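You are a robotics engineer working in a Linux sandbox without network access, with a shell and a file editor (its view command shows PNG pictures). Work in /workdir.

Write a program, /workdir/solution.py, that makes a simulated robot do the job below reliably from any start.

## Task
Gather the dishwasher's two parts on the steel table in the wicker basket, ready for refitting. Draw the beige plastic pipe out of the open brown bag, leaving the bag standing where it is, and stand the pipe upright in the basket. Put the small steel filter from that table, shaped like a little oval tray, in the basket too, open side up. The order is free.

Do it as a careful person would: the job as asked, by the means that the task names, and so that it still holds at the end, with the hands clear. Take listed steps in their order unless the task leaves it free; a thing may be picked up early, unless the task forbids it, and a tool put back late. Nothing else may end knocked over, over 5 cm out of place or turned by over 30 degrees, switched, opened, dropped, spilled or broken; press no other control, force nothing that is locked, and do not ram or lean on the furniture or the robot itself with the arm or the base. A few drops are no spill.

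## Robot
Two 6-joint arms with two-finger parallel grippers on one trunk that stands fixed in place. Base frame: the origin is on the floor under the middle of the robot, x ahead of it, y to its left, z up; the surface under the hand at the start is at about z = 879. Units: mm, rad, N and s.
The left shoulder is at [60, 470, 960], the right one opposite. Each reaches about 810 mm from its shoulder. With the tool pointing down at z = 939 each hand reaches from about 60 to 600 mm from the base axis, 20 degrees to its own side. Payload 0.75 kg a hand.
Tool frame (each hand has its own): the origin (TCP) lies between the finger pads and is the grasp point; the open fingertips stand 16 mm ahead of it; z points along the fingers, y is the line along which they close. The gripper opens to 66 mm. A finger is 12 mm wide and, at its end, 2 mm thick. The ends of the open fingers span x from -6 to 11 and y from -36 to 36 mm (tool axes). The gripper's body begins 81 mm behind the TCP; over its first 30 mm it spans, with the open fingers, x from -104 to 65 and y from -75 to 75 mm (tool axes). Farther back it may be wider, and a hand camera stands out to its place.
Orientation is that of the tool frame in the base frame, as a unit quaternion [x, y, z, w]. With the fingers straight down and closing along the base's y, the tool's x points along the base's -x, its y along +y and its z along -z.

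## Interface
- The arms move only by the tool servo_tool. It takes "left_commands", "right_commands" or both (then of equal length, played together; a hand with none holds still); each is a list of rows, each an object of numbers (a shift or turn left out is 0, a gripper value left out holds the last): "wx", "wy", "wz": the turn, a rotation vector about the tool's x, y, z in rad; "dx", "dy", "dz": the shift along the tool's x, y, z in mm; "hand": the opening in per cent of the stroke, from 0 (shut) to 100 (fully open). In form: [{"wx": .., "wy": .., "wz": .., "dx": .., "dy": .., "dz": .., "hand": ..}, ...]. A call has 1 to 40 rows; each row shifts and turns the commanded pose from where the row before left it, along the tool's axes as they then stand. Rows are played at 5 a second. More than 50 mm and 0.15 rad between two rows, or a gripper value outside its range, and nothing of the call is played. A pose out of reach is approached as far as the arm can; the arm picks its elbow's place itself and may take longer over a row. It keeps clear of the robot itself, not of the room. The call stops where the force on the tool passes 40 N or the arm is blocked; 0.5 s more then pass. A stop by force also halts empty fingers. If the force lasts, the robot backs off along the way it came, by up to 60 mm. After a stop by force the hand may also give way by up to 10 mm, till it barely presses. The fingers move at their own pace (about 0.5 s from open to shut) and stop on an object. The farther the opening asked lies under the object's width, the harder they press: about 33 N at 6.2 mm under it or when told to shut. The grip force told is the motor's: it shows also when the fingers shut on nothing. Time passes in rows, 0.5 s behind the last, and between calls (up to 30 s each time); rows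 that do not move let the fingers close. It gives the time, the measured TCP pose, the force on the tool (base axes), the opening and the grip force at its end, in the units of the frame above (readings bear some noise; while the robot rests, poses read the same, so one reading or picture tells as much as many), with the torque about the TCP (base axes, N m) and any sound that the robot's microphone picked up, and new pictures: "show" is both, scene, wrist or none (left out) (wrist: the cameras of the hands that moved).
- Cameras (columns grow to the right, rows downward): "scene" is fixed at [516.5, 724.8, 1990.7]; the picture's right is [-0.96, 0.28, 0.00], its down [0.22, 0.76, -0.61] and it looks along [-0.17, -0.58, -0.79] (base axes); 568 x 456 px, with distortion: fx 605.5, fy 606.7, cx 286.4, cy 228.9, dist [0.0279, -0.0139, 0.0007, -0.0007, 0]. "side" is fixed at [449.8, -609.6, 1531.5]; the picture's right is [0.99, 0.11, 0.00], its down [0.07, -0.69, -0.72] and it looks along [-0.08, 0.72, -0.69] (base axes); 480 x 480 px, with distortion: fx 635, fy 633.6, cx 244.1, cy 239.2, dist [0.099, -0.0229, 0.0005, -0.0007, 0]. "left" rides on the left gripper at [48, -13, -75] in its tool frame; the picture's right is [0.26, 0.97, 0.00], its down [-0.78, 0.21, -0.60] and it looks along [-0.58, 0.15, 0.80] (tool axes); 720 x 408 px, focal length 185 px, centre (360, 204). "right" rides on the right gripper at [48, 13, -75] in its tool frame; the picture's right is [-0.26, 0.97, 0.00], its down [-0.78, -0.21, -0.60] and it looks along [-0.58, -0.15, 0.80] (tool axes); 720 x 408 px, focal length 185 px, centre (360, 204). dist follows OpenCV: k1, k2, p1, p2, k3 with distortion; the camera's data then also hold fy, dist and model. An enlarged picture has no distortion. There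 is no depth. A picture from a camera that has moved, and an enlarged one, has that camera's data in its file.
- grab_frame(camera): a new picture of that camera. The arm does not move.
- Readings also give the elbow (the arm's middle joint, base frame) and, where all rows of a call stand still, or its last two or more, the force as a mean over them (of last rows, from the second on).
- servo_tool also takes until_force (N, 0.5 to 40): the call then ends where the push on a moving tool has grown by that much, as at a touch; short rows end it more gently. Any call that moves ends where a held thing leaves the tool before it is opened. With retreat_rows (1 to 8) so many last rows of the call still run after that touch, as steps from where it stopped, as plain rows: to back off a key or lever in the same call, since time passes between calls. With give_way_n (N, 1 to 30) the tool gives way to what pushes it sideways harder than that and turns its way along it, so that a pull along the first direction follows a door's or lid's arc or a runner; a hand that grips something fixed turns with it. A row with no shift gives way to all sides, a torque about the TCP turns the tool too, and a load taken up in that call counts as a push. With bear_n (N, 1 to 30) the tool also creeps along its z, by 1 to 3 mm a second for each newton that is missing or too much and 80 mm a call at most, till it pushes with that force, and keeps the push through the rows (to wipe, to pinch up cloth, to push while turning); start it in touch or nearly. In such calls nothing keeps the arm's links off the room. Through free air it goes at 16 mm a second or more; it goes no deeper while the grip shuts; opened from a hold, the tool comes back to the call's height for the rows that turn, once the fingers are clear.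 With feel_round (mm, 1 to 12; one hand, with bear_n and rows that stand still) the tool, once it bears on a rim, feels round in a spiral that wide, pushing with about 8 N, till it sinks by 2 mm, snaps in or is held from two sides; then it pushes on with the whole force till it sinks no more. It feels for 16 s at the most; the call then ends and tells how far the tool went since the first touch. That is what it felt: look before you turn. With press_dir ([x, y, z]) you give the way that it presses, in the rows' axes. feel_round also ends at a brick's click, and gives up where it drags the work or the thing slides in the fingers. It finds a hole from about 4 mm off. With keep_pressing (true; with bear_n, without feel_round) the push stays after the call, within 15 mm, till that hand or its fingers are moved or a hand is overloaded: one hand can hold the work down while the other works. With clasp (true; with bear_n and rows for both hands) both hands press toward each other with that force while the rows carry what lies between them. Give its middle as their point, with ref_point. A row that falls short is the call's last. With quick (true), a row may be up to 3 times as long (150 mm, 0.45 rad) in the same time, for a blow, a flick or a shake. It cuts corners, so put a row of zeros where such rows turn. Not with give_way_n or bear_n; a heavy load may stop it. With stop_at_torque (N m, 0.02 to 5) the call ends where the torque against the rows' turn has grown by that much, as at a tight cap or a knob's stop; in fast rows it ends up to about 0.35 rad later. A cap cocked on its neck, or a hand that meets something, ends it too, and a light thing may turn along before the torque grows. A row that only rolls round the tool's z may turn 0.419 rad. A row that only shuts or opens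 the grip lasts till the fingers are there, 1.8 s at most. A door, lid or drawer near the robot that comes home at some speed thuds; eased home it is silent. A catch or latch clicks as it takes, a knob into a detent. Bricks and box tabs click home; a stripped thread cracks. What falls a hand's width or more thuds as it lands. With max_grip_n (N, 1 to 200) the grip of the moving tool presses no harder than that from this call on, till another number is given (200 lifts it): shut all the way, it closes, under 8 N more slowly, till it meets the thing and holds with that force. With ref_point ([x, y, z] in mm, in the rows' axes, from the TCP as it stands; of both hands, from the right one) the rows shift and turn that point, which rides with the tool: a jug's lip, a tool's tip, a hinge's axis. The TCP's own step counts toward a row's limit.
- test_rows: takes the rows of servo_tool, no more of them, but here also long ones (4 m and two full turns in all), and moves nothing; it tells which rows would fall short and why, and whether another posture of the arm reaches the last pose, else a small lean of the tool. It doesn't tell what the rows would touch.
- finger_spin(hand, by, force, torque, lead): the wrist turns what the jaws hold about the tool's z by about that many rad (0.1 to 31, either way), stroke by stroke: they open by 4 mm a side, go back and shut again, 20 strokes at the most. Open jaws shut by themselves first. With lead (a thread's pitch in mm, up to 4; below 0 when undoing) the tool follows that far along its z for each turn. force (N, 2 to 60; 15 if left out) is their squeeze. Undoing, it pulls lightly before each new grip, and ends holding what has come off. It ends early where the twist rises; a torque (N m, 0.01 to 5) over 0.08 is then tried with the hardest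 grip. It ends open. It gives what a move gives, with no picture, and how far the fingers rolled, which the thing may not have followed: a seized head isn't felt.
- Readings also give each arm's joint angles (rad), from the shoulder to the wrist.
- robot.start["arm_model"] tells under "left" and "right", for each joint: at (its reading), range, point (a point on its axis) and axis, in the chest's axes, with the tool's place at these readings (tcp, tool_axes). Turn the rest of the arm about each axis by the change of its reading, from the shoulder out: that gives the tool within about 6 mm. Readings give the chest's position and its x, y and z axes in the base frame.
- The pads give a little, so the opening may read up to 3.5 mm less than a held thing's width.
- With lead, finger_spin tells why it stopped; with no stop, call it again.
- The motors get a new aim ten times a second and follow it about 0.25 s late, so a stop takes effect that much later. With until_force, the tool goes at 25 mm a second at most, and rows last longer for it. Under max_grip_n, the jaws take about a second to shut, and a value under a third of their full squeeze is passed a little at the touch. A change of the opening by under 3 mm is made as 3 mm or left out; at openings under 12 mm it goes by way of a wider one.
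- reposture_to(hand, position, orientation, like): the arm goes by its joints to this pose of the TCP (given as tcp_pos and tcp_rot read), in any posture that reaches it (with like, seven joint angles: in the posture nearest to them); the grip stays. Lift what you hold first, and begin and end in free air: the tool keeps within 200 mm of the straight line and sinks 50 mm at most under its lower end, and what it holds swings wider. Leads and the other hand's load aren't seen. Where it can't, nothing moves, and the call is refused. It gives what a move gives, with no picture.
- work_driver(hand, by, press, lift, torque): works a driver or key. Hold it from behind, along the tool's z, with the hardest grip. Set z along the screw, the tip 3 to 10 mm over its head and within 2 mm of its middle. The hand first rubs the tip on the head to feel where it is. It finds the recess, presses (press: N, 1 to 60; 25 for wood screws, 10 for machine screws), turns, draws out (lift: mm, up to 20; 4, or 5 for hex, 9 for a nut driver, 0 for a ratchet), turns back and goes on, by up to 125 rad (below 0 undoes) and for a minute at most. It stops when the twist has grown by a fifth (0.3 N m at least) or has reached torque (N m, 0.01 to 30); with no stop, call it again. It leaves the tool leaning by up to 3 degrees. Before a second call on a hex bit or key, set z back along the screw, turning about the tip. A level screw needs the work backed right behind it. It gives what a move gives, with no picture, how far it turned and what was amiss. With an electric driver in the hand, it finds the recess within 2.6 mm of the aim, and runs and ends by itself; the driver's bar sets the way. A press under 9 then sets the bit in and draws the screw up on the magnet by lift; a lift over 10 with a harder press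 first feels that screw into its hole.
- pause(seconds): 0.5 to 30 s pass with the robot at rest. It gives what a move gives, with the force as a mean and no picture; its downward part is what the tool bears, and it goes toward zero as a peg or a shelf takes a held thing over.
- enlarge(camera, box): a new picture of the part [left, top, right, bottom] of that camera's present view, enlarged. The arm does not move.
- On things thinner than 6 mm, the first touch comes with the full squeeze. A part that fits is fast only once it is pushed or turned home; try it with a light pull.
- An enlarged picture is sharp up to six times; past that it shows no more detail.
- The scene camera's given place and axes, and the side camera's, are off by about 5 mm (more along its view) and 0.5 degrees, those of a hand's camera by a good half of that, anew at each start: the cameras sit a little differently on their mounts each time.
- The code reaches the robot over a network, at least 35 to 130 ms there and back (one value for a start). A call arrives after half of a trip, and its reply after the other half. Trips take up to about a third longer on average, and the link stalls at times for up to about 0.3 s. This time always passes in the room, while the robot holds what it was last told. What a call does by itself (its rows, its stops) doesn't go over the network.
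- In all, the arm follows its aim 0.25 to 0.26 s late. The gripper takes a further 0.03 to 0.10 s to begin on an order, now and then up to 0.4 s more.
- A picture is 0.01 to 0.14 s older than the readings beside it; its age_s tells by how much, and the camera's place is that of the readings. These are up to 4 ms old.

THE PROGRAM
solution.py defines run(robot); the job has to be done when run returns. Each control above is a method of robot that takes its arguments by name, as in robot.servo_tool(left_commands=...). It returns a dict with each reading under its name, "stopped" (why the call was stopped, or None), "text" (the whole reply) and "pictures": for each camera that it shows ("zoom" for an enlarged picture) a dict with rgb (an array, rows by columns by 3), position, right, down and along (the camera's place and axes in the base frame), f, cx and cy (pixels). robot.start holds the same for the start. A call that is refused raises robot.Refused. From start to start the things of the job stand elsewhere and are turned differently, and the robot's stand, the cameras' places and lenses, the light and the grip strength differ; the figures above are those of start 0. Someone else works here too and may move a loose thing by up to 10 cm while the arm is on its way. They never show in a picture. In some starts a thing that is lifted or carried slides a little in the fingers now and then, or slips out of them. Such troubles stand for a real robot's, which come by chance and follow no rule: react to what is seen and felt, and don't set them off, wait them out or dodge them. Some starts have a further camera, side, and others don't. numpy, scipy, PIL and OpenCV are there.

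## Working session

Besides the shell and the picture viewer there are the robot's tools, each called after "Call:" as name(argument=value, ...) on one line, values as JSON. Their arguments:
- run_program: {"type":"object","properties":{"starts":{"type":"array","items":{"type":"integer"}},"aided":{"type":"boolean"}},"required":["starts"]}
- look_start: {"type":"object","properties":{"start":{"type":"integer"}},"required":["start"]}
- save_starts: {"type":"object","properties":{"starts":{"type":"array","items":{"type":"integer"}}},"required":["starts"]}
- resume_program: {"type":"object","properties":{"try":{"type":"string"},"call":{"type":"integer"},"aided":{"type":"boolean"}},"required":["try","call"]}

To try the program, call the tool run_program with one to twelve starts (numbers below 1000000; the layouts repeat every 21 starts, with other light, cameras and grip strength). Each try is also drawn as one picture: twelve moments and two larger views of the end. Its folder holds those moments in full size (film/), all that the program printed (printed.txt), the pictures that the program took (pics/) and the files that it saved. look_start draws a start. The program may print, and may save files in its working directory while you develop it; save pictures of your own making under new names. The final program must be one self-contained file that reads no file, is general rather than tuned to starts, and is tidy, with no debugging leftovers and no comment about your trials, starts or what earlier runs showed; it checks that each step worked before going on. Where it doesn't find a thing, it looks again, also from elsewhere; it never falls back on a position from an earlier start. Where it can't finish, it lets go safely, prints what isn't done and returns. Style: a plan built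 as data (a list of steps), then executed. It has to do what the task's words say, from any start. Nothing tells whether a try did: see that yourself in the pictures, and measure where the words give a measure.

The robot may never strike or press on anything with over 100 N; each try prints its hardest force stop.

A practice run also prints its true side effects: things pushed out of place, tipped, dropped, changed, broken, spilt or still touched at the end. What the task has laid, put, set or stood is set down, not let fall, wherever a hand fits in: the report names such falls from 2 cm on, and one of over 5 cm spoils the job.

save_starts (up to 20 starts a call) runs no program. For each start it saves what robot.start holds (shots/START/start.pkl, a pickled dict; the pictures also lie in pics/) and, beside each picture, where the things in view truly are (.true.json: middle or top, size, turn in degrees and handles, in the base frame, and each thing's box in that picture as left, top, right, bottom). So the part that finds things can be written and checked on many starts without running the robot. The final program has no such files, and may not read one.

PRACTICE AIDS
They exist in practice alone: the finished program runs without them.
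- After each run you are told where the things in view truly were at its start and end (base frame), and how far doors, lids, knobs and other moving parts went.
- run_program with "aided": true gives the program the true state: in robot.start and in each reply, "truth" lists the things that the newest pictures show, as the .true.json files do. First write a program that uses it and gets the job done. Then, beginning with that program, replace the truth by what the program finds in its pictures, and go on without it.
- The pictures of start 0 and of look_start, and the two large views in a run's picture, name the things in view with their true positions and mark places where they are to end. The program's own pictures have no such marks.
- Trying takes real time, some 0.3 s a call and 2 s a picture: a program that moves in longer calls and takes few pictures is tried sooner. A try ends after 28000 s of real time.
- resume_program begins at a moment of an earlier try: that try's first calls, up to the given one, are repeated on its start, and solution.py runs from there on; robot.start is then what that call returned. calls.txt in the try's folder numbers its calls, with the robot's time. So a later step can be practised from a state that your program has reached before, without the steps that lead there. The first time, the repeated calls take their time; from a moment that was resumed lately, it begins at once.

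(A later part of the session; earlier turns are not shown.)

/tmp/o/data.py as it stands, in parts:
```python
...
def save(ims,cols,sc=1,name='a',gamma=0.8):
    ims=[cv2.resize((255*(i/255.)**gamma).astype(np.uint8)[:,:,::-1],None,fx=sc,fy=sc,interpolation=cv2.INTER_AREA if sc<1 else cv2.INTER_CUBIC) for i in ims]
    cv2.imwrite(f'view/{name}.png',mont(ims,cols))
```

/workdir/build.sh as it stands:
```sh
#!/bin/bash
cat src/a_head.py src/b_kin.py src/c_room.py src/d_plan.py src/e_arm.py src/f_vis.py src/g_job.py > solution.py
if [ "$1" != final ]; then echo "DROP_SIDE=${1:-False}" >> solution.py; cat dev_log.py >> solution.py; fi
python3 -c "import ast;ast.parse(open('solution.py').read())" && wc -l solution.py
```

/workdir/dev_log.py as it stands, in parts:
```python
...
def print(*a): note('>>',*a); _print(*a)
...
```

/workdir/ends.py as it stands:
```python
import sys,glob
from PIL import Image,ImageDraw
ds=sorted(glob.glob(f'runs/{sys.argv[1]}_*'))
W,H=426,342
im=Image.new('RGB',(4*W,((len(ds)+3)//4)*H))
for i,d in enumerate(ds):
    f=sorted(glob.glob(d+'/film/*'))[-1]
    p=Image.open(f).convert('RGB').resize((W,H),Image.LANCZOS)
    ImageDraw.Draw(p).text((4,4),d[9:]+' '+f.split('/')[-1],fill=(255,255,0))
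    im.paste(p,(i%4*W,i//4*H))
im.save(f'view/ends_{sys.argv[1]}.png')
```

Call:
run_program(starts=[840000,840002,840007,840010,840013,840020,840026,840029,840040,840044,840048,840052])

```text
start 840000: the program ran to its end; ended at 140 s after 78 calls; force stops 0; side effects: none; picture: runs/028_start840000/film.png
truly, at the start (base frame, mm): dishwasher overflow pipe middle [401.0, -150.0, 968.0], turned 180.0 degrees; bread basket middle [391.0, 16.0, 911.0], turned 176.0 degrees; dishwasher filter middle [505.0, 196.0, 895.0], turned -59.0 degrees; bag of sugar middle [401.0, -150.0, 948.0], turned 180.0 degrees; long steel pan middle [500.0, 368.0, 929.0], turned 180.0 degrees; soup spoon middle [450.0, 488.0, 884.0], turned 180.0 degrees
truly, at the end (base frame, mm): dishwasher overflow pipe middle [346.0, 32.0, 969.0], turned -152.0 degrees; bread basket middle [391.0, 16.0, 911.0], turned 176.0 degrees; dishwasher filter middle [432.0, 12.0, 899.0], turned -111.0 degrees; wash rack middle [575.0, -614.0, 921.0], turned -90.0 degrees; fork middle [450.0, 538.0, 884.0], turned 180.0 degrees; soup spoon middle [450.0, 488.0, 884.0], turned 180.0 degrees; hood washer spray arm middle [575.0, -614.0, 808.0], turned to 0.0 degrees (shut 0.0, open 360.0); hood washer power switch middle [261.0, -464.0, 728.0], turned to -0.0 degrees (shut 0.0, open 50.0); long steel pan middle [500.0, 368.0, 929.0], turned 180.0 degrees; bag of sugar middle [401.0, -150.0, 948.0], turned 180.0 degrees
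truly, parts that move: spoon drawer slides from 0 (shut) to 384 (open) mm: 0 at the start, 0 to 0 on the way, 0 at the end; ramekin drawer slides from 0 (shut) to 384 (open) mm: 0 at the start, 0 to 0 on the way, 0 at the end; hood washer spray arm turns from 0 (shut) to 360 (open) degrees: 0 at the start, 0 to 0 on the way, 0 at the end; hood washer power switch turns from 0 (shut) to 50 (open) degrees: -0 at the start, -0 to -0 on the way, -0 at the end
Done: the filter lies in the basket, open side up
Done: the pipe stands upright in the basket

start 840002: the program ran to its end; ended at 149 s after 81 calls; force stops 0; side effects: none; picture: runs/028_start840002/film.png
truly, at the start (base frame, mm): dishwasher overflow pipe middle [656.0, -100.0, 968.0], turned 180.0 degrees; bread basket middle [599.0, 80.0, 911.0], turned -158.0 degrees; dishwasher filter middle [674.0, 256.0, 895.0], turned -15.0 degrees; long steel pan middle [550.0, 418.0, 929.0], turned -180.0 degrees; hood washer start button middle [321.0, -804.0, 740.0], slid to -0.0 (shut 0.0, open 5.0)
truly, at the end (base frame, mm): dishwasher overflow pipe middle [550.0, 27.0, 969.0], turned -170.0 degrees; bread basket middle [600.0, 78.0, 911.0], turned -158.0 degrees; dishwasher filter middle [613.0, 85.0, 899.0], turned -31.0 degrees; fork middle [500.0, 688.0, 884.0], turned 180.0 degrees; soup spoon middle [500.0, 638.0, 884.0], turned -180.0 degrees; fork middle [500.0, 588.0, 884.0], turned 180.0 degrees; wash rack middle [625.0, -564.0, 921.0], turned -90.0 degrees; soup spoon middle [500.0, 538.0, 884.0], turned -180.0 degrees; hood washer spray arm middle [625.0, -564.0, 808.0], turned to 0.0 degrees (shut 0.0, open 360.0); hood washer power switch middle [311.0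, -414.0, 728.0], turned to -0.0 degrees (shut 0.0, open 50.0); hood washer start button middle [321.0, -804.0, 740.0], slid to -0.0 (shut 0.0, open 5.0); long steel pan middle [550.0, 418.0, 929.0], turned -180.0 degrees
truly, parts that move: hood washer start button slides from 0 (shut) to 5 (open) mm: -0 at the start, -0 to -0 on the way, -0 at the end; spoon drawer slides from 0 (shut) to 384 (open) mm: 0 at the start, 0 to 0 on the way, 0 at the end; hood washer power switch turns from 0 (shut) to 50 (open) degrees: -0 at the start, -0 to -0 on the way, -0 at the end; hood washer spray arm turns from 0 (shut) to 360 (open) degrees: 0 at the start, 0 to 0 on the way, 0 at the end; ramekin drawer slides from 0 (shut) to 384 (open) mm: 0 at the start, 0 to 0 on the way, 0 at the end
Done: the filter lies in the basket, open side up
Done: the pipe stands upright in the basket

start 840007: the program ran to its end; ended at 158 s after 87 calls; force stops 3, the hardest at 40 N; side effects: none; picture: runs/028_start840007/film.png
truly, at the start (base frame, mm): dishwasher overflow pipe middle [696.0, -100.0, 968.0], turned 180.0 degrees; bread basket middle [651.0, 57.0, 911.0], turned -165.0 degrees; dishwasher filter middle [549.0, 251.0, 895.0], turned -27.0 degrees; wash rack middle [575.0, -564.0, 921.0], turned -90.0 degrees; hood washer spray arm middle [575.0, -564.0, 808.0], turned to 0.0 degrees (shut 0.0, open 360.0); hood washer start button middle [271.0, -804.0, 740.0], slid to -0.0 (shut 0.0, open 5.0); spoon drawer middle [460.0, 48.0, 758.0], slid to 0.0 (shut 0.0, open 384.0); long steel pan middle [500.0, 418.0, 929.0], turned -180.0 degrees
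truly, at the end (base frame, mm): dishwasher overflow pipe middle [596.0, 9.0, 969.0], turned -176.0 degrees; bread basket middle [651.0, 57.0, 911.0], turned -165.0 degrees; dishwasher filter middle [666.0, 49.0, 899.0], turned -38.0 degrees; fork middle [450.0, 688.0, 884.0], turned 180.0 degrees; soup spoon middle [450.0, 638.0, 884.0], turned -180.0 degrees; wash rack middle [575.0, -564.0, 921.0], turned -90.0 degrees; fork middle [450.0, 588.0, 884.0], turned 180.0 degrees; soup spoon middle [450.0, 538.0, 884.0], turned -180.0 degrees; hood washer spray arm middle [575.0, -564.0, 808.0], turned to 0.0 degrees (shut 0.0, open 360.0); long steel pan middle [500.0, 418.0, 929.0], turned -180.0 degrees; hood washer power switch middle [261.0, -414.0, 728.0], turned to -0.0 degrees (shut 0.0, open 50.0); hood washer start button middle [271.0, -804.0, 740.0], slid to -0.0 (shut 0.0, open 5.0); ramekin drawer middle [460.0, 488.0, 758.0], slid to 0.0 (shut 0.0, open 384.0)
truly, parts that move: hood washer spray arm turns from 0 (shut) to 360 (open) degrees: 0 at the start, 0 to 0 on the way, 0 at the end; hood washer start button slides from 0 (shut) to 5 (open) mm: -0 at the start, -0 to -0 on the way, -0 at the end; spoon drawer slides from 0 (shut) to 384 (open) mm: 0 at the start, 0 to 0 on the way, 0 at the end; ramekin drawer slides from 0 (shut) to 384 (open) mm: 0 at the start, 0 to 0 on the way, 0 at the end; hood washer power switch turns from 0 (shut) to 50 (open) degrees: -0 at the start, -0 to -0 on the way, -0 at the end
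Done: the filter lies in the basket, open side up
Done: the pipe stands upright in the basket

start 840010: the program ran to its end; ended at 193 s after 104 calls; force stops 0; side effects: none; picture: runs/028_start840010/film.png
truly, at the start (base frame, mm): dishwasher overflow pipe middle [620.0, -100.0, 968.0], turned 180.0 degrees; bread basket middle [680.0, 88.0, 911.0], turned -140.0 degrees; dishwasher filter middle [461.0, 225.0, 895.0], turned 156.0 degrees; wash rack middle [575.0, -564.0, 921.0], turned -90.0 degrees; hood washer spray arm middle [575.0, -564.0, 808.0], turned to 0.0 degrees (shut 0.0, open 360.0); spoon drawer middle [460.0, 48.0, 758.0], slid to 0.0 (shut 0.0, open 384.0); long steel pan middle [500.0, 418.0, 929.0], turned -180.0 degrees
truly, at the end (base frame, mm): dishwasher overflow pipe middle [599.0, 52.0, 969.0], turned -163.0 degrees; bread basket middle [681.0, 88.0, 911.0], turned -140.0 degrees; dishwasher filter middle [676.0, 88.0, 899.0], turned 134.0 degrees; fork middle [450.0, 688.0, 884.0], turned 180.0 degrees; soup spoon middle [450.0, 638.0, 884.0], turned -180.0 degrees; fork middle [450.0, 588.0, 884.0], turned 180.0 degrees; wash rack middle [575.0, -564.0, 921.0], turned -90.0 degrees; soup spoon middle [450.0, 538.0, 884.0], turned -180.0 degrees; hood washer spray arm middle [575.0, -564.0, 808.0], turned to 0.0 degrees (shut 0.0, open 360.0); long steel pan middle [500.0, 418.0, 929.0], turned -180.0 degrees; hood washer power switch middle [261.0, -414.0, 728.0], turned to -0.0 degrees (shut 0.0, open 50.0); ramekin drawer middle [460.0, 488.0, 758.0], slid to 0.0 (shut 0.0, open 384.0)
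truly, parts that move: hood washer spray arm turns from 0 (shut) to 360 (open) degrees: 0 at the start, 0 to 0 on the way, 0 at the end; spoon drawer slides from 0 (shut) to 384 (open) mm: 0 at the start, 0 to 0 on the way, 0 at the end; ramekin drawer slides from 0 (shut) to 384 (open) mm: 0 at the start, 0 to 0 on the way, 0 at the end; hood washer power switch turns from 0 (shut) to 50 (open) degrees: -0 at the start, -0 to -0 on the way, -0 at the end
draw the pipe out of the bag: the load slipped out of the right hand
Done: the filter lies in the basket, open side up
Done: the pipe stands upright in the basket

start 840013: the program ran to its end; ended at 204 s after 114 calls; force stops 7, the hardest at 40 N; side effects: none; picture: runs/028_start840013/film.png
truly, at the start (base frame, mm): dishwasher overflow pipe middle [520.0, -144.0, 968.0], turned 180.0 degrees; bread basket middle [520.0, 16.0, 911.0], turned 180.0 degrees; dishwasher filter middle [513.0, 162.0, 895.0], turned -20.0 degrees; wash rack middle [575.0, -564.0, 921.0], turned -90.0 degrees; bag of sugar middle [520.0, -144.0, 948.0], turned 180.0 degrees; hood washer spray arm middle [575.0, -564.0, 808.0], turned to 0.0 degrees (shut 0.0, open 360.0); spoon drawer middle [460.0, 48.0, 758.0], slid to 0.0 (shut 0.0, open 384.0); long steel pan middle [500.0, 418.0, 929.0], turned 180.0 degrees
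truly, at the end (base frame, mm): dishwasher overflow pipe middle [453.0, 45.0, 969.0], turned -169.0 degrees; bread basket middle [520.0, 16.0, 911.0], turned 180.0 degrees; dishwasher filter middle [535.0, -4.0, 899.0], turned 0.0 degrees; wash rack middle [575.0, -564.0, 921.0], turned -90.0 degrees; soup spoon middle [450.0, 538.0, 884.0], turned 180.0 degrees; hood washer spray arm middle [575.0, -564.0, 808.0], turned to 0.0 degrees (shut 0.0, open 360.0); long steel pan middle [500.0, 418.0, 929.0], turned 180.0 degrees
truly, parts that move: hood washer spray arm turns from 0 (shut) to 360 (open) degrees: 0 at the start, 0 to 0 on the way, 0 at the end; spoon drawer slides from 0 (shut) to 384 (open) mm: 0 at the start, 0 to 0 on the way, 0 at the end; ramekin drawer slides from 0 (shut) to 384 (open) mm: 0 at the start, 0 to 0 on the way, 0 at the end; hood washer power switch turns from 0 (shut) to 50 (open) degrees: -0 at the start, -0 to -0 on the way, -0 at the end
draw the pipe out of the bag: the load slipped out of the right hand
Done: the filter lies in the basket, open side up
Done: the pipe stands upright in the basket

start 840020: the program ran to its end; ended at 257 s after 130 calls; force stops 1, the hardest at 40 N; side effects: none; picture: runs/028_start840020/film.png
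truly, at the start (base frame, mm): dishwasher overflow pipe middle [508.0, -100.0, 968.0], turned 180.0 degrees; bread basket middle [532.0, 40.0, 911.0], turned 4.0 degrees; dishwasher filter middle [410.0, 250.0, 895.0], turned -89.0 degrees; wash rack middle [625.0, -564.0, 921.0], turned -90.0 degrees; hood washer power switch middle [311.0, -414.0, 728.0], turned to -0.0 degrees (shut 0.0, open 50.0); hood washer spray arm middle [625.0, -564.0, 808.0], turned to 0.0 degrees (shut 0.0, open 360.0); hood washer overflow pipe middle [391.0, -314.0, 720.0], turned -180.0 degrees; bag of sugar middle [508.0, -100.0, 948.0], turned 180.0 degrees; long steel pan middle [550.0, 418.0, 929.0], turned -180.0 degrees; spoon drawer middle [510.0, 48.0, 758.0], slid to 0.0 (shut 0.0, open 384.0)
truly, at the end (base frame, mm): dishwasher overflow pipe middle [508.0, -100.0, 968.0], turned 180.0 degrees; bread basket middle [532.0, 40.0, 911.0], turned 4.0 degrees; dishwasher filter middle [552.0, 42.0, 899.0], turned -51.0 degrees; soup spoon middle [500.0, 638.0, 884.0], turned -180.0 degrees; fork middle [500.0, 588.0, 884.0], turned 180.0 degrees; wash rack middle [625.0, -564.0, 921.0], turned -90.0 degrees; soup spoon middle [500.0, 538.0, 884.0], turned -180.0 degrees; hood washer spray arm middle [625.0, -564.0, 808.0], turned to 0.0 degrees (shut 0.0, open 360.0); hood washer power switch middle [311.0, -414.0, 728.0], turned to -0.0 degrees (shut 0.0, open 50.0); hood washer start button middle [321.0, -804.0, 740.0], slid to -0.0 (shut 0.0, open 5.0); long steel pan middle [550.0, 418.0, 929.0], turned -180.0 degrees
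truly, parts that move: hood washer power switch turns from 0 (shut) to 50 (open) degrees: -0 at the start, -0 to -0 on the way, -0 at the end; hood washer spray arm turns from 0 (shut) to 360 (open) degrees: 0 at the start, 0 to 0 on the way, 0 at the end; spoon drawer slides from 0 (shut) to 384 (open) mm: 0 at the start, 0 to 0 on the way, 0 at the end; hood washer start button slides from 0 (shut) to 5 (open) mm: -0 at the start, -0 to -0 on the way, -0 at the end; ramekin drawer slides from 0 (shut) to 384 (open) mm: 0 at the start, 0 to 0 on the way, 0 at the end
face the pipe: the pipe is not where it was
face the pipe: the pipe is not where it was
face the pipe: the pipe is not where it was
face the pipe: the pipe is not where it was
face the pipe: the pipe is not where it was
face the pipe: the pipe is not where it was
face the pipe: the pipe is not where it was
face the pipe: the pipe is not where it was
face the pipe: the pipe is not where it was
face the pipe: the pipe is not where it was
Done: the filter lies in the basket, open side up
NOT DONE: the pipe stands upright in the basket

start 840026: the program ran to its end; ended at 176 s after 96 calls; force stops 0; side effects: none; picture: runs/028_start840026/film.png
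truly, at the start (base frame, mm): dishwasher overflow pipe middle [460.0, -150.0, 968.0], turned 180.0 degrees; bread basket middle [563.0, 113.0, 911.0], turned -166.0 degrees; dishwasher filter middle [339.0, 187.0, 895.0], turned -21.0 degrees; bag of sugar middle [460.0, -150.0, 948.0], turned 180.0 degrees; long steel pan middle [500.0, 368.0, 929.0], turned -180.0 degrees; soup spoon middle [450.0, 488.0, 884.0], turned -180.0 degrees; spoon drawer middle [460.0, -2.0, 758.0], slid to 0.0 (shut 0.0, open 384.0); fork middle [450.0, 538.0, 884.0], turned 180.0 degrees
truly, at the end (base frame, mm): dishwasher overflow pipe middle [511.0, 73.0, 969.0], turned -137.0 degrees; bread basket middle [563.0, 113.0, 911.0], turned -166.0 degrees; dishwasher filter middle [603.0, 109.0, 899.0], turned 18.0 degrees; wash rack middle [575.0, -614.0, 921.0], turned -90.0 degrees; hood washer spray arm middle [575.0, -614.0, 808.0], turned to 0.0 degrees (shut 0.0, open 360.0); hood washer power switch middle [261.0, -464.0, 728.0], turned to -0.0 degrees (shut 0.0, open 50.0); long steel pan middle [500.0, 368.0, 929.0], turned -180.0 degrees
truly, parts that move: spoon drawer slides from 0 (shut) to 384 (open) mm: 0 at the start, 0 to 0 on the way, 0 at the end; ramekin drawer slides from 0 (shut) to 384 (open) mm: 0 at the start, 0 to 0 on the way, 0 at the end; hood washer spray arm turns from 0 (shut) to 360 (open) degrees: 0 at the start, 0 to 0 on the way, 0 at the end; hood washer power switch turns from 0 (shut) to 50 (open) degrees: -0 at the start, -0 to -0 on the way, -0 at the end
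reach for the filter: the filter is not where it was
Done: the filter lies in the basket, open side up
Done: the pipe stands upright in the basket

start 840029: the program ran to its end; ended at 155 s after 82 calls; force stops 0; side effects: none; picture: runs/028_start840029/film.png
truly, at the start (base frame, mm): dishwasher overflow pipe middle [467.0, -100.0, 968.0], turned 180.0 degrees; bread basket middle [507.0, 45.0, 911.0], turned -178.0 degrees; dishwasher filter middle [542.0, 244.0, 895.0], turned -34.0 degrees; bag of sugar middle [467.0, -100.0, 948.0], turned 180.0 degrees; hood washer start button middle [321.0, -804.0, 740.0], slid to -0.0 (shut 0.0, open 5.0); long steel pan middle [550.0, 418.0, 929.0], turned -180.0 degrees
truly, at the end (base frame, mm): dishwasher overflow pipe middle [443.0, 16.0, 969.0], turned -179.0 degrees; bread basket middle [507.0, 45.0, 911.0], turned -178.0 degrees; dishwasher filter middle [528.0, 39.0, 899.0], turned -56.0 degrees; fork middle [500.0, 688.0, 884.0], turned 180.0 degrees; soup spoon middle [500.0, 638.0, 884.0], turned -180.0 degrees; fork middle [500.0, 588.0, 884.0], turned 180.0 degrees; soup spoon middle [500.0, 538.0, 884.0], turned -180.0 degrees; hood washer start button middle [321.0, -804.0, 740.0], slid to -0.0 (shut 0.0, open 5.0); long steel pan middle [550.0, 418.0, 929.0], turned -180.0 degrees; wash rack middle [625.0, -564.0, 921.0], turned -90.0 degrees
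truly, parts that move: hood washer start button slides from 0 (shut) to 5 (open) mm: -0 at the start, -0 to -0 on the way, -0 at the end; spoon drawer slides from 0 (shut) to 384 (open) mm: 0 at the start, 0 to 0 on the way, 0 at the end; cutlery dryer start button slides from 0 (shut) to 5 (open) mm: -0 at the start, -0 to -0 on the way, -0 at the end; hood washer power switch turns from 0 (shut) to 50 (open) degrees: -0 at the start, -0 to -0 on the way, -0 at the end; ramekin drawer slides from 0 (shut) to 384 (open) mm: 0 at the start, 0 to 0 on the way, 0 at the end
Done: the filter lies in the basket, open side up
Done: the pipe stands upright in the basket

start 840040: the program ran to its end; ended at 138 s after 76 calls; force stops 0; side effects: none; picture: runs/028_start840040/film.png
truly, at the start (base frame, mm): dishwasher overflow pipe middle [520.0, -116.0, 968.0], turned 180.0 degrees; bread basket middle [509.0, 46.0, 911.0], turned -166.0 degrees; dishwasher filter middle [408.0, 258.0, 895.0], turned -76.0 degrees; bag of sugar middle [520.0, -116.0, 948.0], turned 180.0 degrees; long steel pan middle [500.0, 468.0, 929.0], turned 180.0 degrees; spoon drawer middle [460.0, 98.0, 758.0], slid to 0.0 (shut 0.0, open 384.0)
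truly, at the end (base frame, mm): dishwasher overflow pipe middle [459.0, 8.0, 969.0], turned -137.0 degrees; bread basket middle [509.0, 46.0, 911.0], turned -166.0 degrees; dishwasher filter middle [541.0, 48.0, 899.0], turned -42.0 degrees; fork middle [450.0, 638.0, 884.0], turned 180.0 degrees; soup spoon middle [450.0, 588.0, 884.0], turned 180.0 degrees; wash rack middle [575.0, -514.0, 921.0], turned -90.0 degrees; hood washer spray arm middle [575.0, -514.0, 808.0], turned to 0.0 degrees (shut 0.0, open 360.0); long steel pan middle [500.0, 468.0, 929.0], turned 180.0 degrees
truly, parts that move: spoon drawer slides from 0 (shut) to 384 (open) mm: 0 at the start, 0 to 0 on the way, 0 at the end; ramekin drawer slides from 0 (shut) to 384 (open) mm: 0 at the start, 0 to 0 on the way, 0 at the end; hood washer power switch turns from 0 (shut) to 50 (open) degrees: -0 at the start, -0 to -0 on the way, -0 at the end; hood washer spray arm turns from 0 (shut) to 360 (open) degrees: 0 at the start, 0 to 0 on the way, 0 at the end; hood washer start button slides from 0 (shut) to 5 (open) mm: -0 at the start, -0 to -0 on the way, -0 at the end
Done: the filter lies in the basket, open side up
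Done: the pipe stands upright in the basket

start 840044: the program ran to its end; ended at 155 s after 85 calls; force stops 0; side effects: none; picture: runs/028_start840044/film.png
truly, at the start (base frame, mm): dishwasher overflow pipe middle [656.0, -100.0, 968.0], turned 180.0 degrees; bread basket middle [599.0, 80.0, 911.0], turned -158.0 degrees; dishwasher filter middle [674.0, 256.0, 895.0], turned -15.0 degrees; hood washer start button middle [321.0, -804.0, 740.0], slid to -0.0 (shut 0.0, open 5.0)
truly, at the end (base frame, mm): dishwasher overflow pipe middle [551.0, 29.0, 969.0], turned -169.0 degrees; bread basket middle [599.0, 79.0, 911.0], turned -158.0 degrees; dishwasher filter middle [614.0, 85.0, 899.0], turned -25.0 degrees; wash rack middle [625.0, -564.0, 921.0], turned -90.0 degrees; soup spoon middle [500.0, 538.0, 884.0], turned 180.0 degrees; hood washer spray arm middle [625.0, -564.0, 808.0], turned to 0.0 degrees (shut 0.0, open 360.0); hood washer power switch middle [311.0, -414.0, 728.0], turned to -0.0 degrees (shut 0.0, open 50.0); long steel pan middle [550.0, 418.0, 929.0], turned 180.0 degrees
truly, parts that move: hood washer start button slides from 0 (shut) to 5 (open) mm: -0 at the start, -0 to -0 on the way, -0 at the end; hood washer power switch turns from 0 (shut) to 50 (open) degrees: -0 at the start, -0 to -0 on the way, -0 at the end; hood washer spray arm turns from 0 (shut) to 360 (open) degrees: 0 at the start, 0 to 0 on the way, 0 at the end; ramekin drawer slides from 0 (shut) to 384 (open) mm: 0 at the start, 0 to 0 on the way, 0 at the end; spoon drawer slides from 0 (shut) to 384 (open) mm: 0 at the start, 0 to 0 on the way, 0 at the end
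Done: the filter lies in the basket, open side up
Done: the pipe stands upright in the basket

start 840048: the program ran to its end; ended at 154 s after 86 calls; force stops 3, the hardest at 40 N; side effects: none; picture: runs/028_start840048/film.png
truly, at the start (base frame, mm): dishwasher overflow pipe middle [570.0, -149.0, 968.0], turned 180.0 degrees; bread basket middle [585.0, -4.0, 911.0], turned 171.0 degrees; dishwasher filter middle [564.0, 184.0, 895.0], turned -140.0 degrees; hood washer start button middle [321.0, -754.0, 740.0], slid to -0.0 (shut 0.0, open 5.0); bag of sugar middle [570.0, -149.0, 948.0], turned 180.0 degrees; spoon drawer middle [510.0, 98.0, 758.0], slid to 0.0 (shut 0.0, open 384.0)
truly, at the end (base frame, mm): dishwasher overflow pipe middle [522.0, 38.0, 969.0], turned -148.0 degrees; bread basket middle [585.0, -4.0, 911.0], turned 171.0 degrees; dishwasher filter middle [587.0, -26.0, 899.0], turned 157.0 degrees; soup spoon middle [500.0, 688.0, 884.0], turned 180.0 degrees; fork middle [500.0, 638.0, 884.0], turned 180.0 degrees; soup spoon middle [500.0, 588.0, 884.0], turned 180.0 degrees; wash rack middle [625.0, -514.0, 921.0], turned -90.0 degrees; hood washer spray arm middle [625.0, -514.0, 808.0], turned to 0.0 degrees (shut 0.0, open 360.0); long steel pan middle [550.0, 468.0, 929.0], turned 180.0 degrees; hood washer start button middle [321.0, -754.0, 740.0], slid to -0.0 (shut 0.0, open 5.0); hood washer power switch middle [311.0, -364.0, 728.0], turned to -0.0 degrees (shut 0.0, open 50.0); ramekin drawer middle [510.0, 538.0, 758.0], slid to 0.0 (shut 0.0, open 384.0)
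truly, parts that move: hood washer start button slides from 0 (shut) to 5 (open) mm: -0 at the start, -0 to -0 on the way, -0 at the end; spoon drawer slides from 0 (shut) to 384 (open) mm: 0 at the start, 0 to 0 on the way, 0 at the end; ramekin drawer slides from 0 (shut) to 384 (open) mm: 0 at the start, 0 to 0 on the way, 0 at the end; hood washer spray arm turns from 0 (shut) to 360 (open) degrees: 0 at the start, 0 to 0 on the way, 0 at the end; hood washer power switch turns from 0 (shut) to 50 (open) degrees: -0 at the start, -0 to -0 on the way, -0 at the end
Done: the filter lies in the basket, open side up
Done: the pipe stands upright in the basket

start 840052: the program ran to its end; ended at 145 s after 82 calls; force stops 0; side effects: none; picture: runs/028_start840052/film.png
truly, at the start (base frame, mm): dishwasher overflow pipe middle [620.0, -100.0, 968.0], turned 180.0 degrees; bread basket middle [680.0, 88.0, 911.0], turned -140.0 degrees; dishwasher filter middle [461.0, 225.0, 895.0], turned 156.0 degrees; wash rack middle [575.0, -564.0, 921.0], turned -90.0 degrees; long steel pan middle [500.0, 418.0, 929.0], turned -180.0 degrees; hood washer spray arm middle [575.0, -564.0, 808.0], turned to 0.0 degrees (shut 0.0, open 360.0); soup spoon middle [450.0, 538.0, 884.0], turned -180.0 degrees; spoon drawer middle [460.0, 48.0, 758.0], slid to 0.0 (shut 0.0, open 384.0)
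truly, at the end (base frame, mm): dishwasher overflow pipe middle [640.0, -3.0, 969.0], turned -167.0 degrees; bread basket middle [680.0, 88.0, 911.0], turned -140.0 degrees; dishwasher filter middle [656.0, 71.0, 899.0], turned 129.0 degrees; wash rack middle [575.0, -564.0, 921.0], turned -90.0 degrees; hood washer spray arm middle [575.0, -564.0, 808.0], turned to 0.0 degrees (shut 0.0, open 360.0); long steel pan middle [500.0, 418.0, 929.0], turned -180.0 degrees; hood washer power switch middle [261.0, -414.0, 728.0], turned to -0.0 degrees (shut 0.0, open 50.0)
truly, parts that move: hood washer spray arm turns from 0 (shut) to 360 (open) degrees: 0 at the start, 0 to 0 on the way, 0 at the end; spoon drawer slides from 0 (shut) to 384 (open) mm: 0 at the start, 0 to 0 on the way, 0 at the end; ramekin drawer slides from 0 (shut) to 384 (open) mm: 0 at the start, 0 to 0 on the way, 0 at the end; hood washer power switch turns from 0 (shut) to 50 (open) degrees: -0 at the start, -0 to -0 on the way, -0 at the end
Done: the filter lies in the basket, open side up
Done: the pipe stands upright in the basket
```

```bash
cd /workdir && python3 ends.py 028 && md5sum solution.py runs/028_start840000/solution.py runs/025_start71400/solution.py
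```

```text
d50ab98747b45f069b32f52f9c63f492  solution.py
d50ab98747b45f069b32f52f9c63f492  runs/028_start840000/solution.py
d50ab98747b45f069b32f52f9c63f492  runs/025_start71400/solution.py
```

View /workdir/view/ends_028.png

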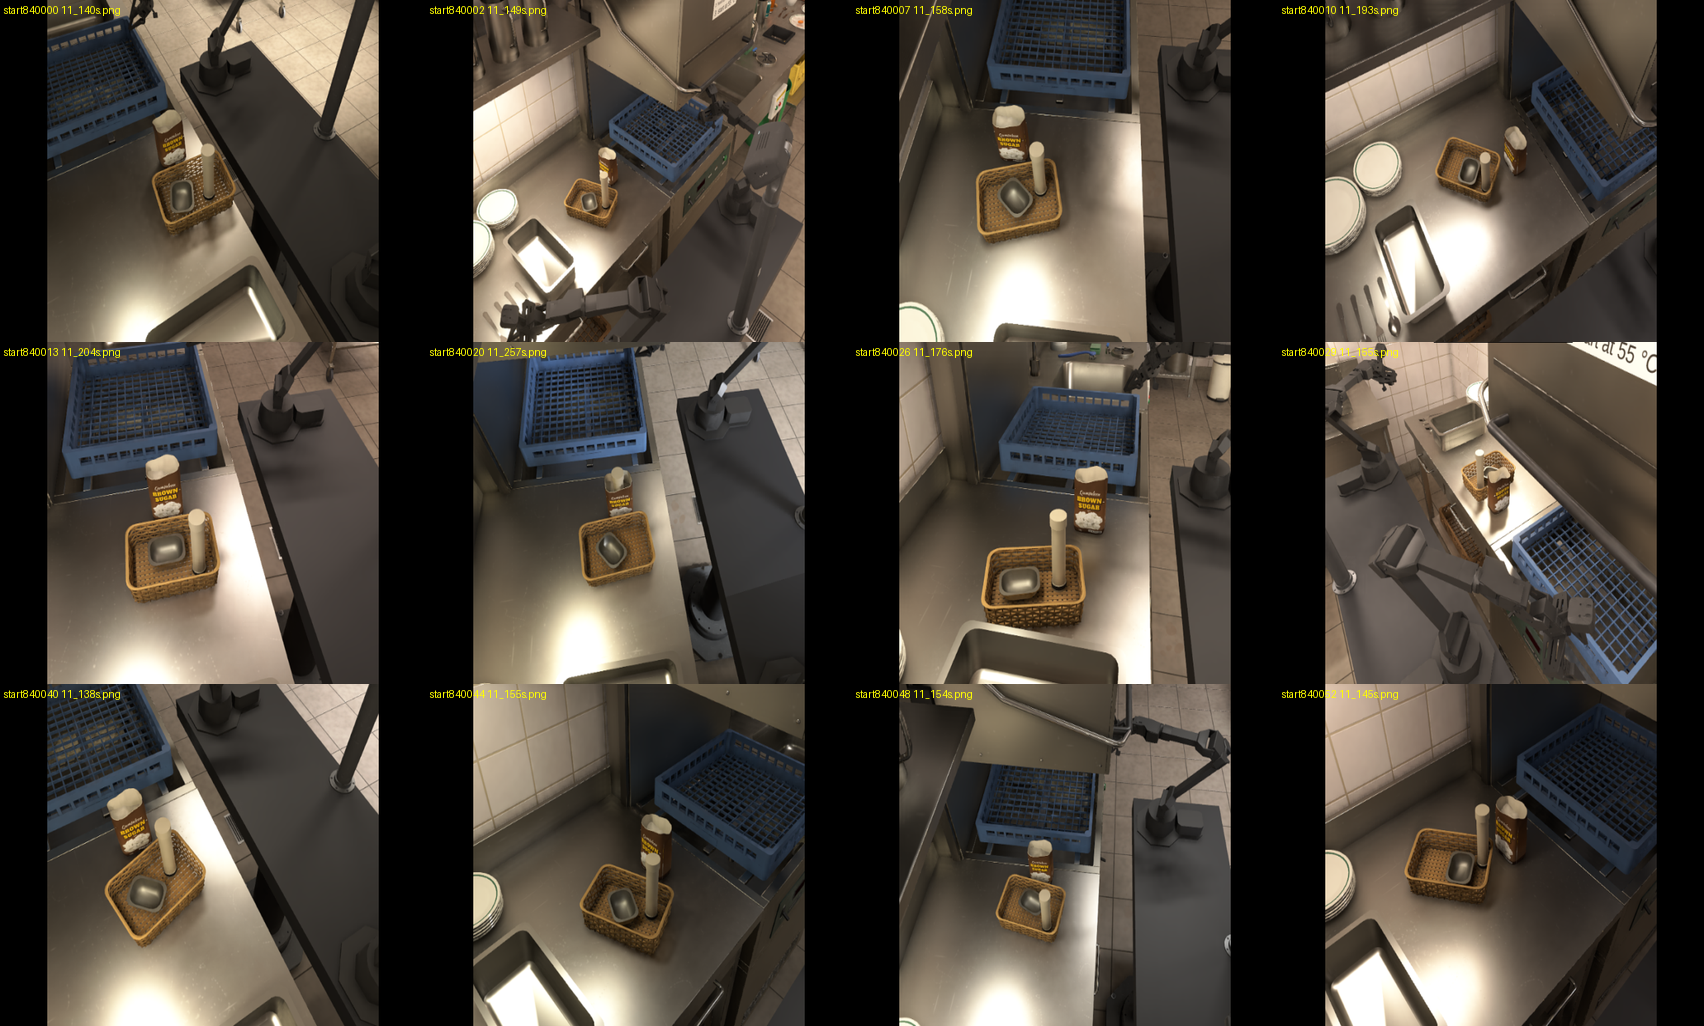

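```bash
cd /workdir && ls runs/028_start840020/pics | grep right.png | tr '\n' ' '; python3 - <<'E'
import glob
from PIL import Image
f=sorted(glob.glob('/workdir/runs/028_start840020/pics/*right.png'))[1]
im=Image.open(f).convert('RGB'); print(f)
im.resize((1440,816),Image.BICUBIC).save('/workdir/view/fail_a.png')
E
./build.sh
```

```text
000_right.png 056_right.png 068_right.png 080_right.png 091_right.png 102_right.png 113_right.png 124_right.png 135_right.png 145_right.png 156_right.png /workdir/runs/028_start840020/pics/056_right.png
1433 solution.py
```

View /workdir/view/fail_a.png

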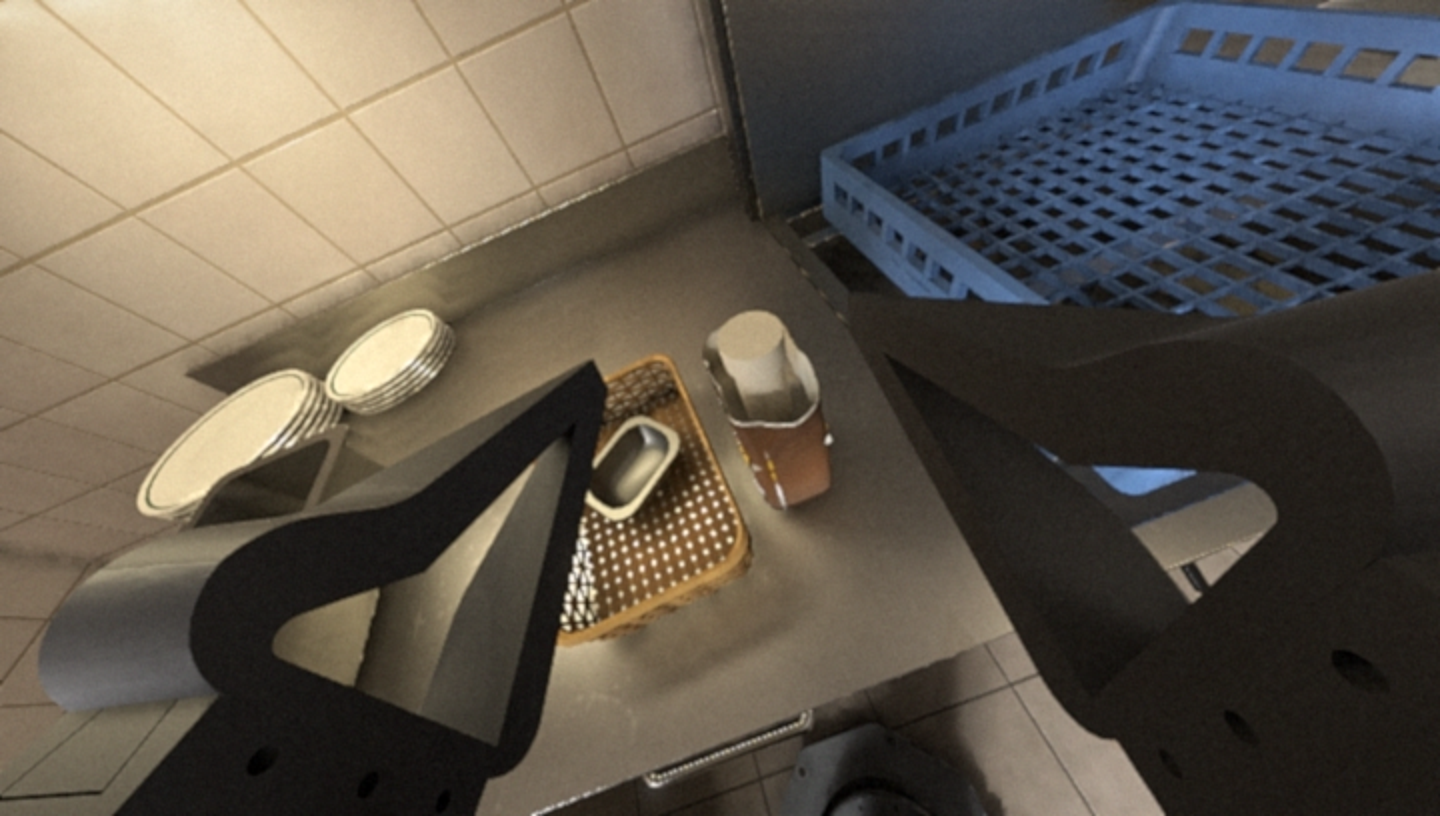

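Call:
run_program(starts=[840020], aided=true)

```text
start 840020: the program ran to its end; ended at 266 s after 134 calls; force stops 5, the hardest at 40 N; side effects: none; picture: runs/029_start840020/film.png
truly, at the start (base frame, mm): dishwasher overflow pipe middle [508.0, -100.0, 968.0], turned 180.0 degrees; bread basket middle [532.0, 40.0, 911.0], turned 4.0 degrees; dishwasher filter middle [410.0, 250.0, 895.0], turned -89.0 degrees; wash rack middle [625.0, -564.0, 921.0], turned -90.0 degrees; hood washer power switch middle [311.0, -414.0, 728.0], turned to -0.0 degrees (shut 0.0, open 50.0); hood washer spray arm middle [625.0, -564.0, 808.0], turned to 0.0 degrees (shut 0.0, open 360.0); hood washer overflow pipe middle [391.0, -314.0, 720.0], turned -180.0 degrees; bag of sugar middle [508.0, -100.0, 948.0], turned 180.0 degrees; long steel pan middle [550.0, 418.0, 929.0], turned -180.0 degrees; spoon drawer middle [510.0, 48.0, 758.0], slid to 0.0 (shut 0.0, open 384.0)
truly, at the end (base frame, mm): dishwasher overflow pipe middle [508.0, -100.0, 968.0], turned 180.0 degrees; bread basket middle [532.0, 40.0, 911.0], turned 4.0 degrees; dishwasher filter middle [555.0, 38.0, 899.0], turned -50.0 degrees; soup spoon middle [500.0, 638.0, 884.0], turned -180.0 degrees; fork middle [500.0, 588.0, 884.0], turned 180.0 degrees; wash rack middle [625.0, -564.0, 921.0], turned -90.0 degrees; soup spoon middle [500.0, 538.0, 884.0], turned -180.0 degrees; hood washer spray arm middle [625.0, -564.0, 808.0], turned to 0.0 degrees (shut 0.0, open 360.0); hood washer power switch middle [311.0, -414.0, 728.0], turned to -0.0 degrees (shut 0.0, open 50.0); hood washer start button middle [321.0, -804.0, 740.0], slid to -0.0 (shut 0.0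, open 5.0); long steel pan middle [550.0, 418.0, 929.0], turned -180.0 degrees
truly, parts that move: hood washer power switch turns from 0 (shut) to 50 (open) degrees: -0 at the start, -0 to -0 on the way, -0 at the end; hood washer spray arm turns from 0 (shut) to 360 (open) degrees: 0 at the start, 0 to 0 on the way, 0 at the end; spoon drawer slides from 0 (shut) to 384 (open) mm: 0 at the start, 0 to 0 on the way, 0 at the end; hood washer start button slides from 0 (shut) to 5 (open) mm: -0 at the start, -0 to -0 on the way, -0 at the end; ramekin drawer slides from 0 (shut) to 384 (open) mm: 0 at the start, 0 to 0 on the way, 0 at the end
face the pipe: the pipe is not where it was
face the pipe: the pipe is not where it was
face the pipe: the pipe is not where it was
face the pipe: the pipe is not where it was
face the pipe: the pipe is not where it was
face the pipe: the pipe is not where it was
face the pipe: the pipe is not where it was
face the pipe: the pipe is not where it was
face the pipe: the pipe is not where it was
face the pipe: the pipe is not where it was
Done: the filter lies in the basket, open side up
NOT DONE: the pipe stands upright in the basket
```

```bash
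cd /workdir && ./build.sh final; grep -v "^   truth" runs/029_start840020/notes.txt | grep -A4 "== face" | cut -c1-190 | head -40
```

```text
1368 solution.py
== face the pipe #44 t73.2
     near pipe #[48] match 0.49 share 1.00 trust 0.49 [ 503. -108. 1052.] yaw -10 tilt 0.0 moved [ 1.3 -5.4 -1.5]
>> face the pipe: the pipe is not where it was
   end right [ 403.  -83. 1137.] w 65.9 shift [0. 0. 0.] skew [-0.3 -2.5  0.4] load None
== withdraw #49 t84.5
--
== face the pipe #53 t92.5
     near pipe #[57] match 0.41 share 1.00 trust 0.41 [ 502. -106. 1055.] yaw 0 tilt 0.0 moved [-0.1 -3.6  0.5]
>> face the pipe: the pipe is not where it was
   end right [ 404.  -80. 1135.] w 65.9 shift [0. 0. 0.] skew [-0.3 -2.5  0.7] load None
== withdraw #58 t103.9
--
== face the pipe #62 t111.8
     near pipe #[66] match 0.42 share 1.00 trust 0.42 [ 501. -105. 1056.] yaw -6 tilt 0.0 moved [-1.5 -3.2  2.2]
>> face the pipe: the pipe is not where it was
   end right [ 404.  -79. 1136.] w 65.9 shift [0. 0. 0.] skew [-0.3 -2.7  0.6] load None
== withdraw #67 t123.0
--
== face the pipe #71 t130.9
     near pipe #[75] match 0.41 share 1.00 trust 0.41 [ 502. -106. 1055.] yaw -1 tilt 0.0 moved [-0.6 -3.9  0.8]
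>> face the pipe: the pipe is not where it was
   end right [ 403.  -81. 1134.] w 65.9 shift [0. 0. 0.] skew [-0.3 -2.5  0.6] load None
== withdraw #76 t141.8
--
== face the pipe #80 t149.8
     near pipe #[84] match 0.44 share 1.00 trust 0.44 [ 501. -107. 1056.] yaw 1 tilt 0.0 moved [-1.  -4.6  1.8]
>> face the pipe: the pipe is not where it was
   end right [ 403.  -84. 1135.] w 65.9 shift [0. 0. 0.] skew [-0.3 -2.8  0.8] load None
== withdraw #85 t160.9
--
== face the pipe #89 t168.7
     near pipe #[93] match 0.42 share 1.00 trust 0.42 [ 505. -106. 1053.] yaw 2 tilt 0.0 moved [ 2.2 -3.5 -0.8]
>> face the pipe: the pipe is not where it was
   end right [ 405.  -75. 1134.] w 65.9 shift [0. 0. 0.] skew [-0.3 -2.8  0.7] load None
== withdraw #94 t180.3
--
== face the pipe #98 t188.4
     near pipe #[102] match 0.41 share 1.00 trust 0.41 [ 504. -106. 1052.] yaw 0 tilt 0.0 moved [ 2.2 -3.8 -2. ]
>> face the pipe: the pipe is not where it was
   end right [ 406.  -74. 1135.] w 65.9 shift [0. 0. 0.] skew [-0.4 -2.5  0.4] load None
```

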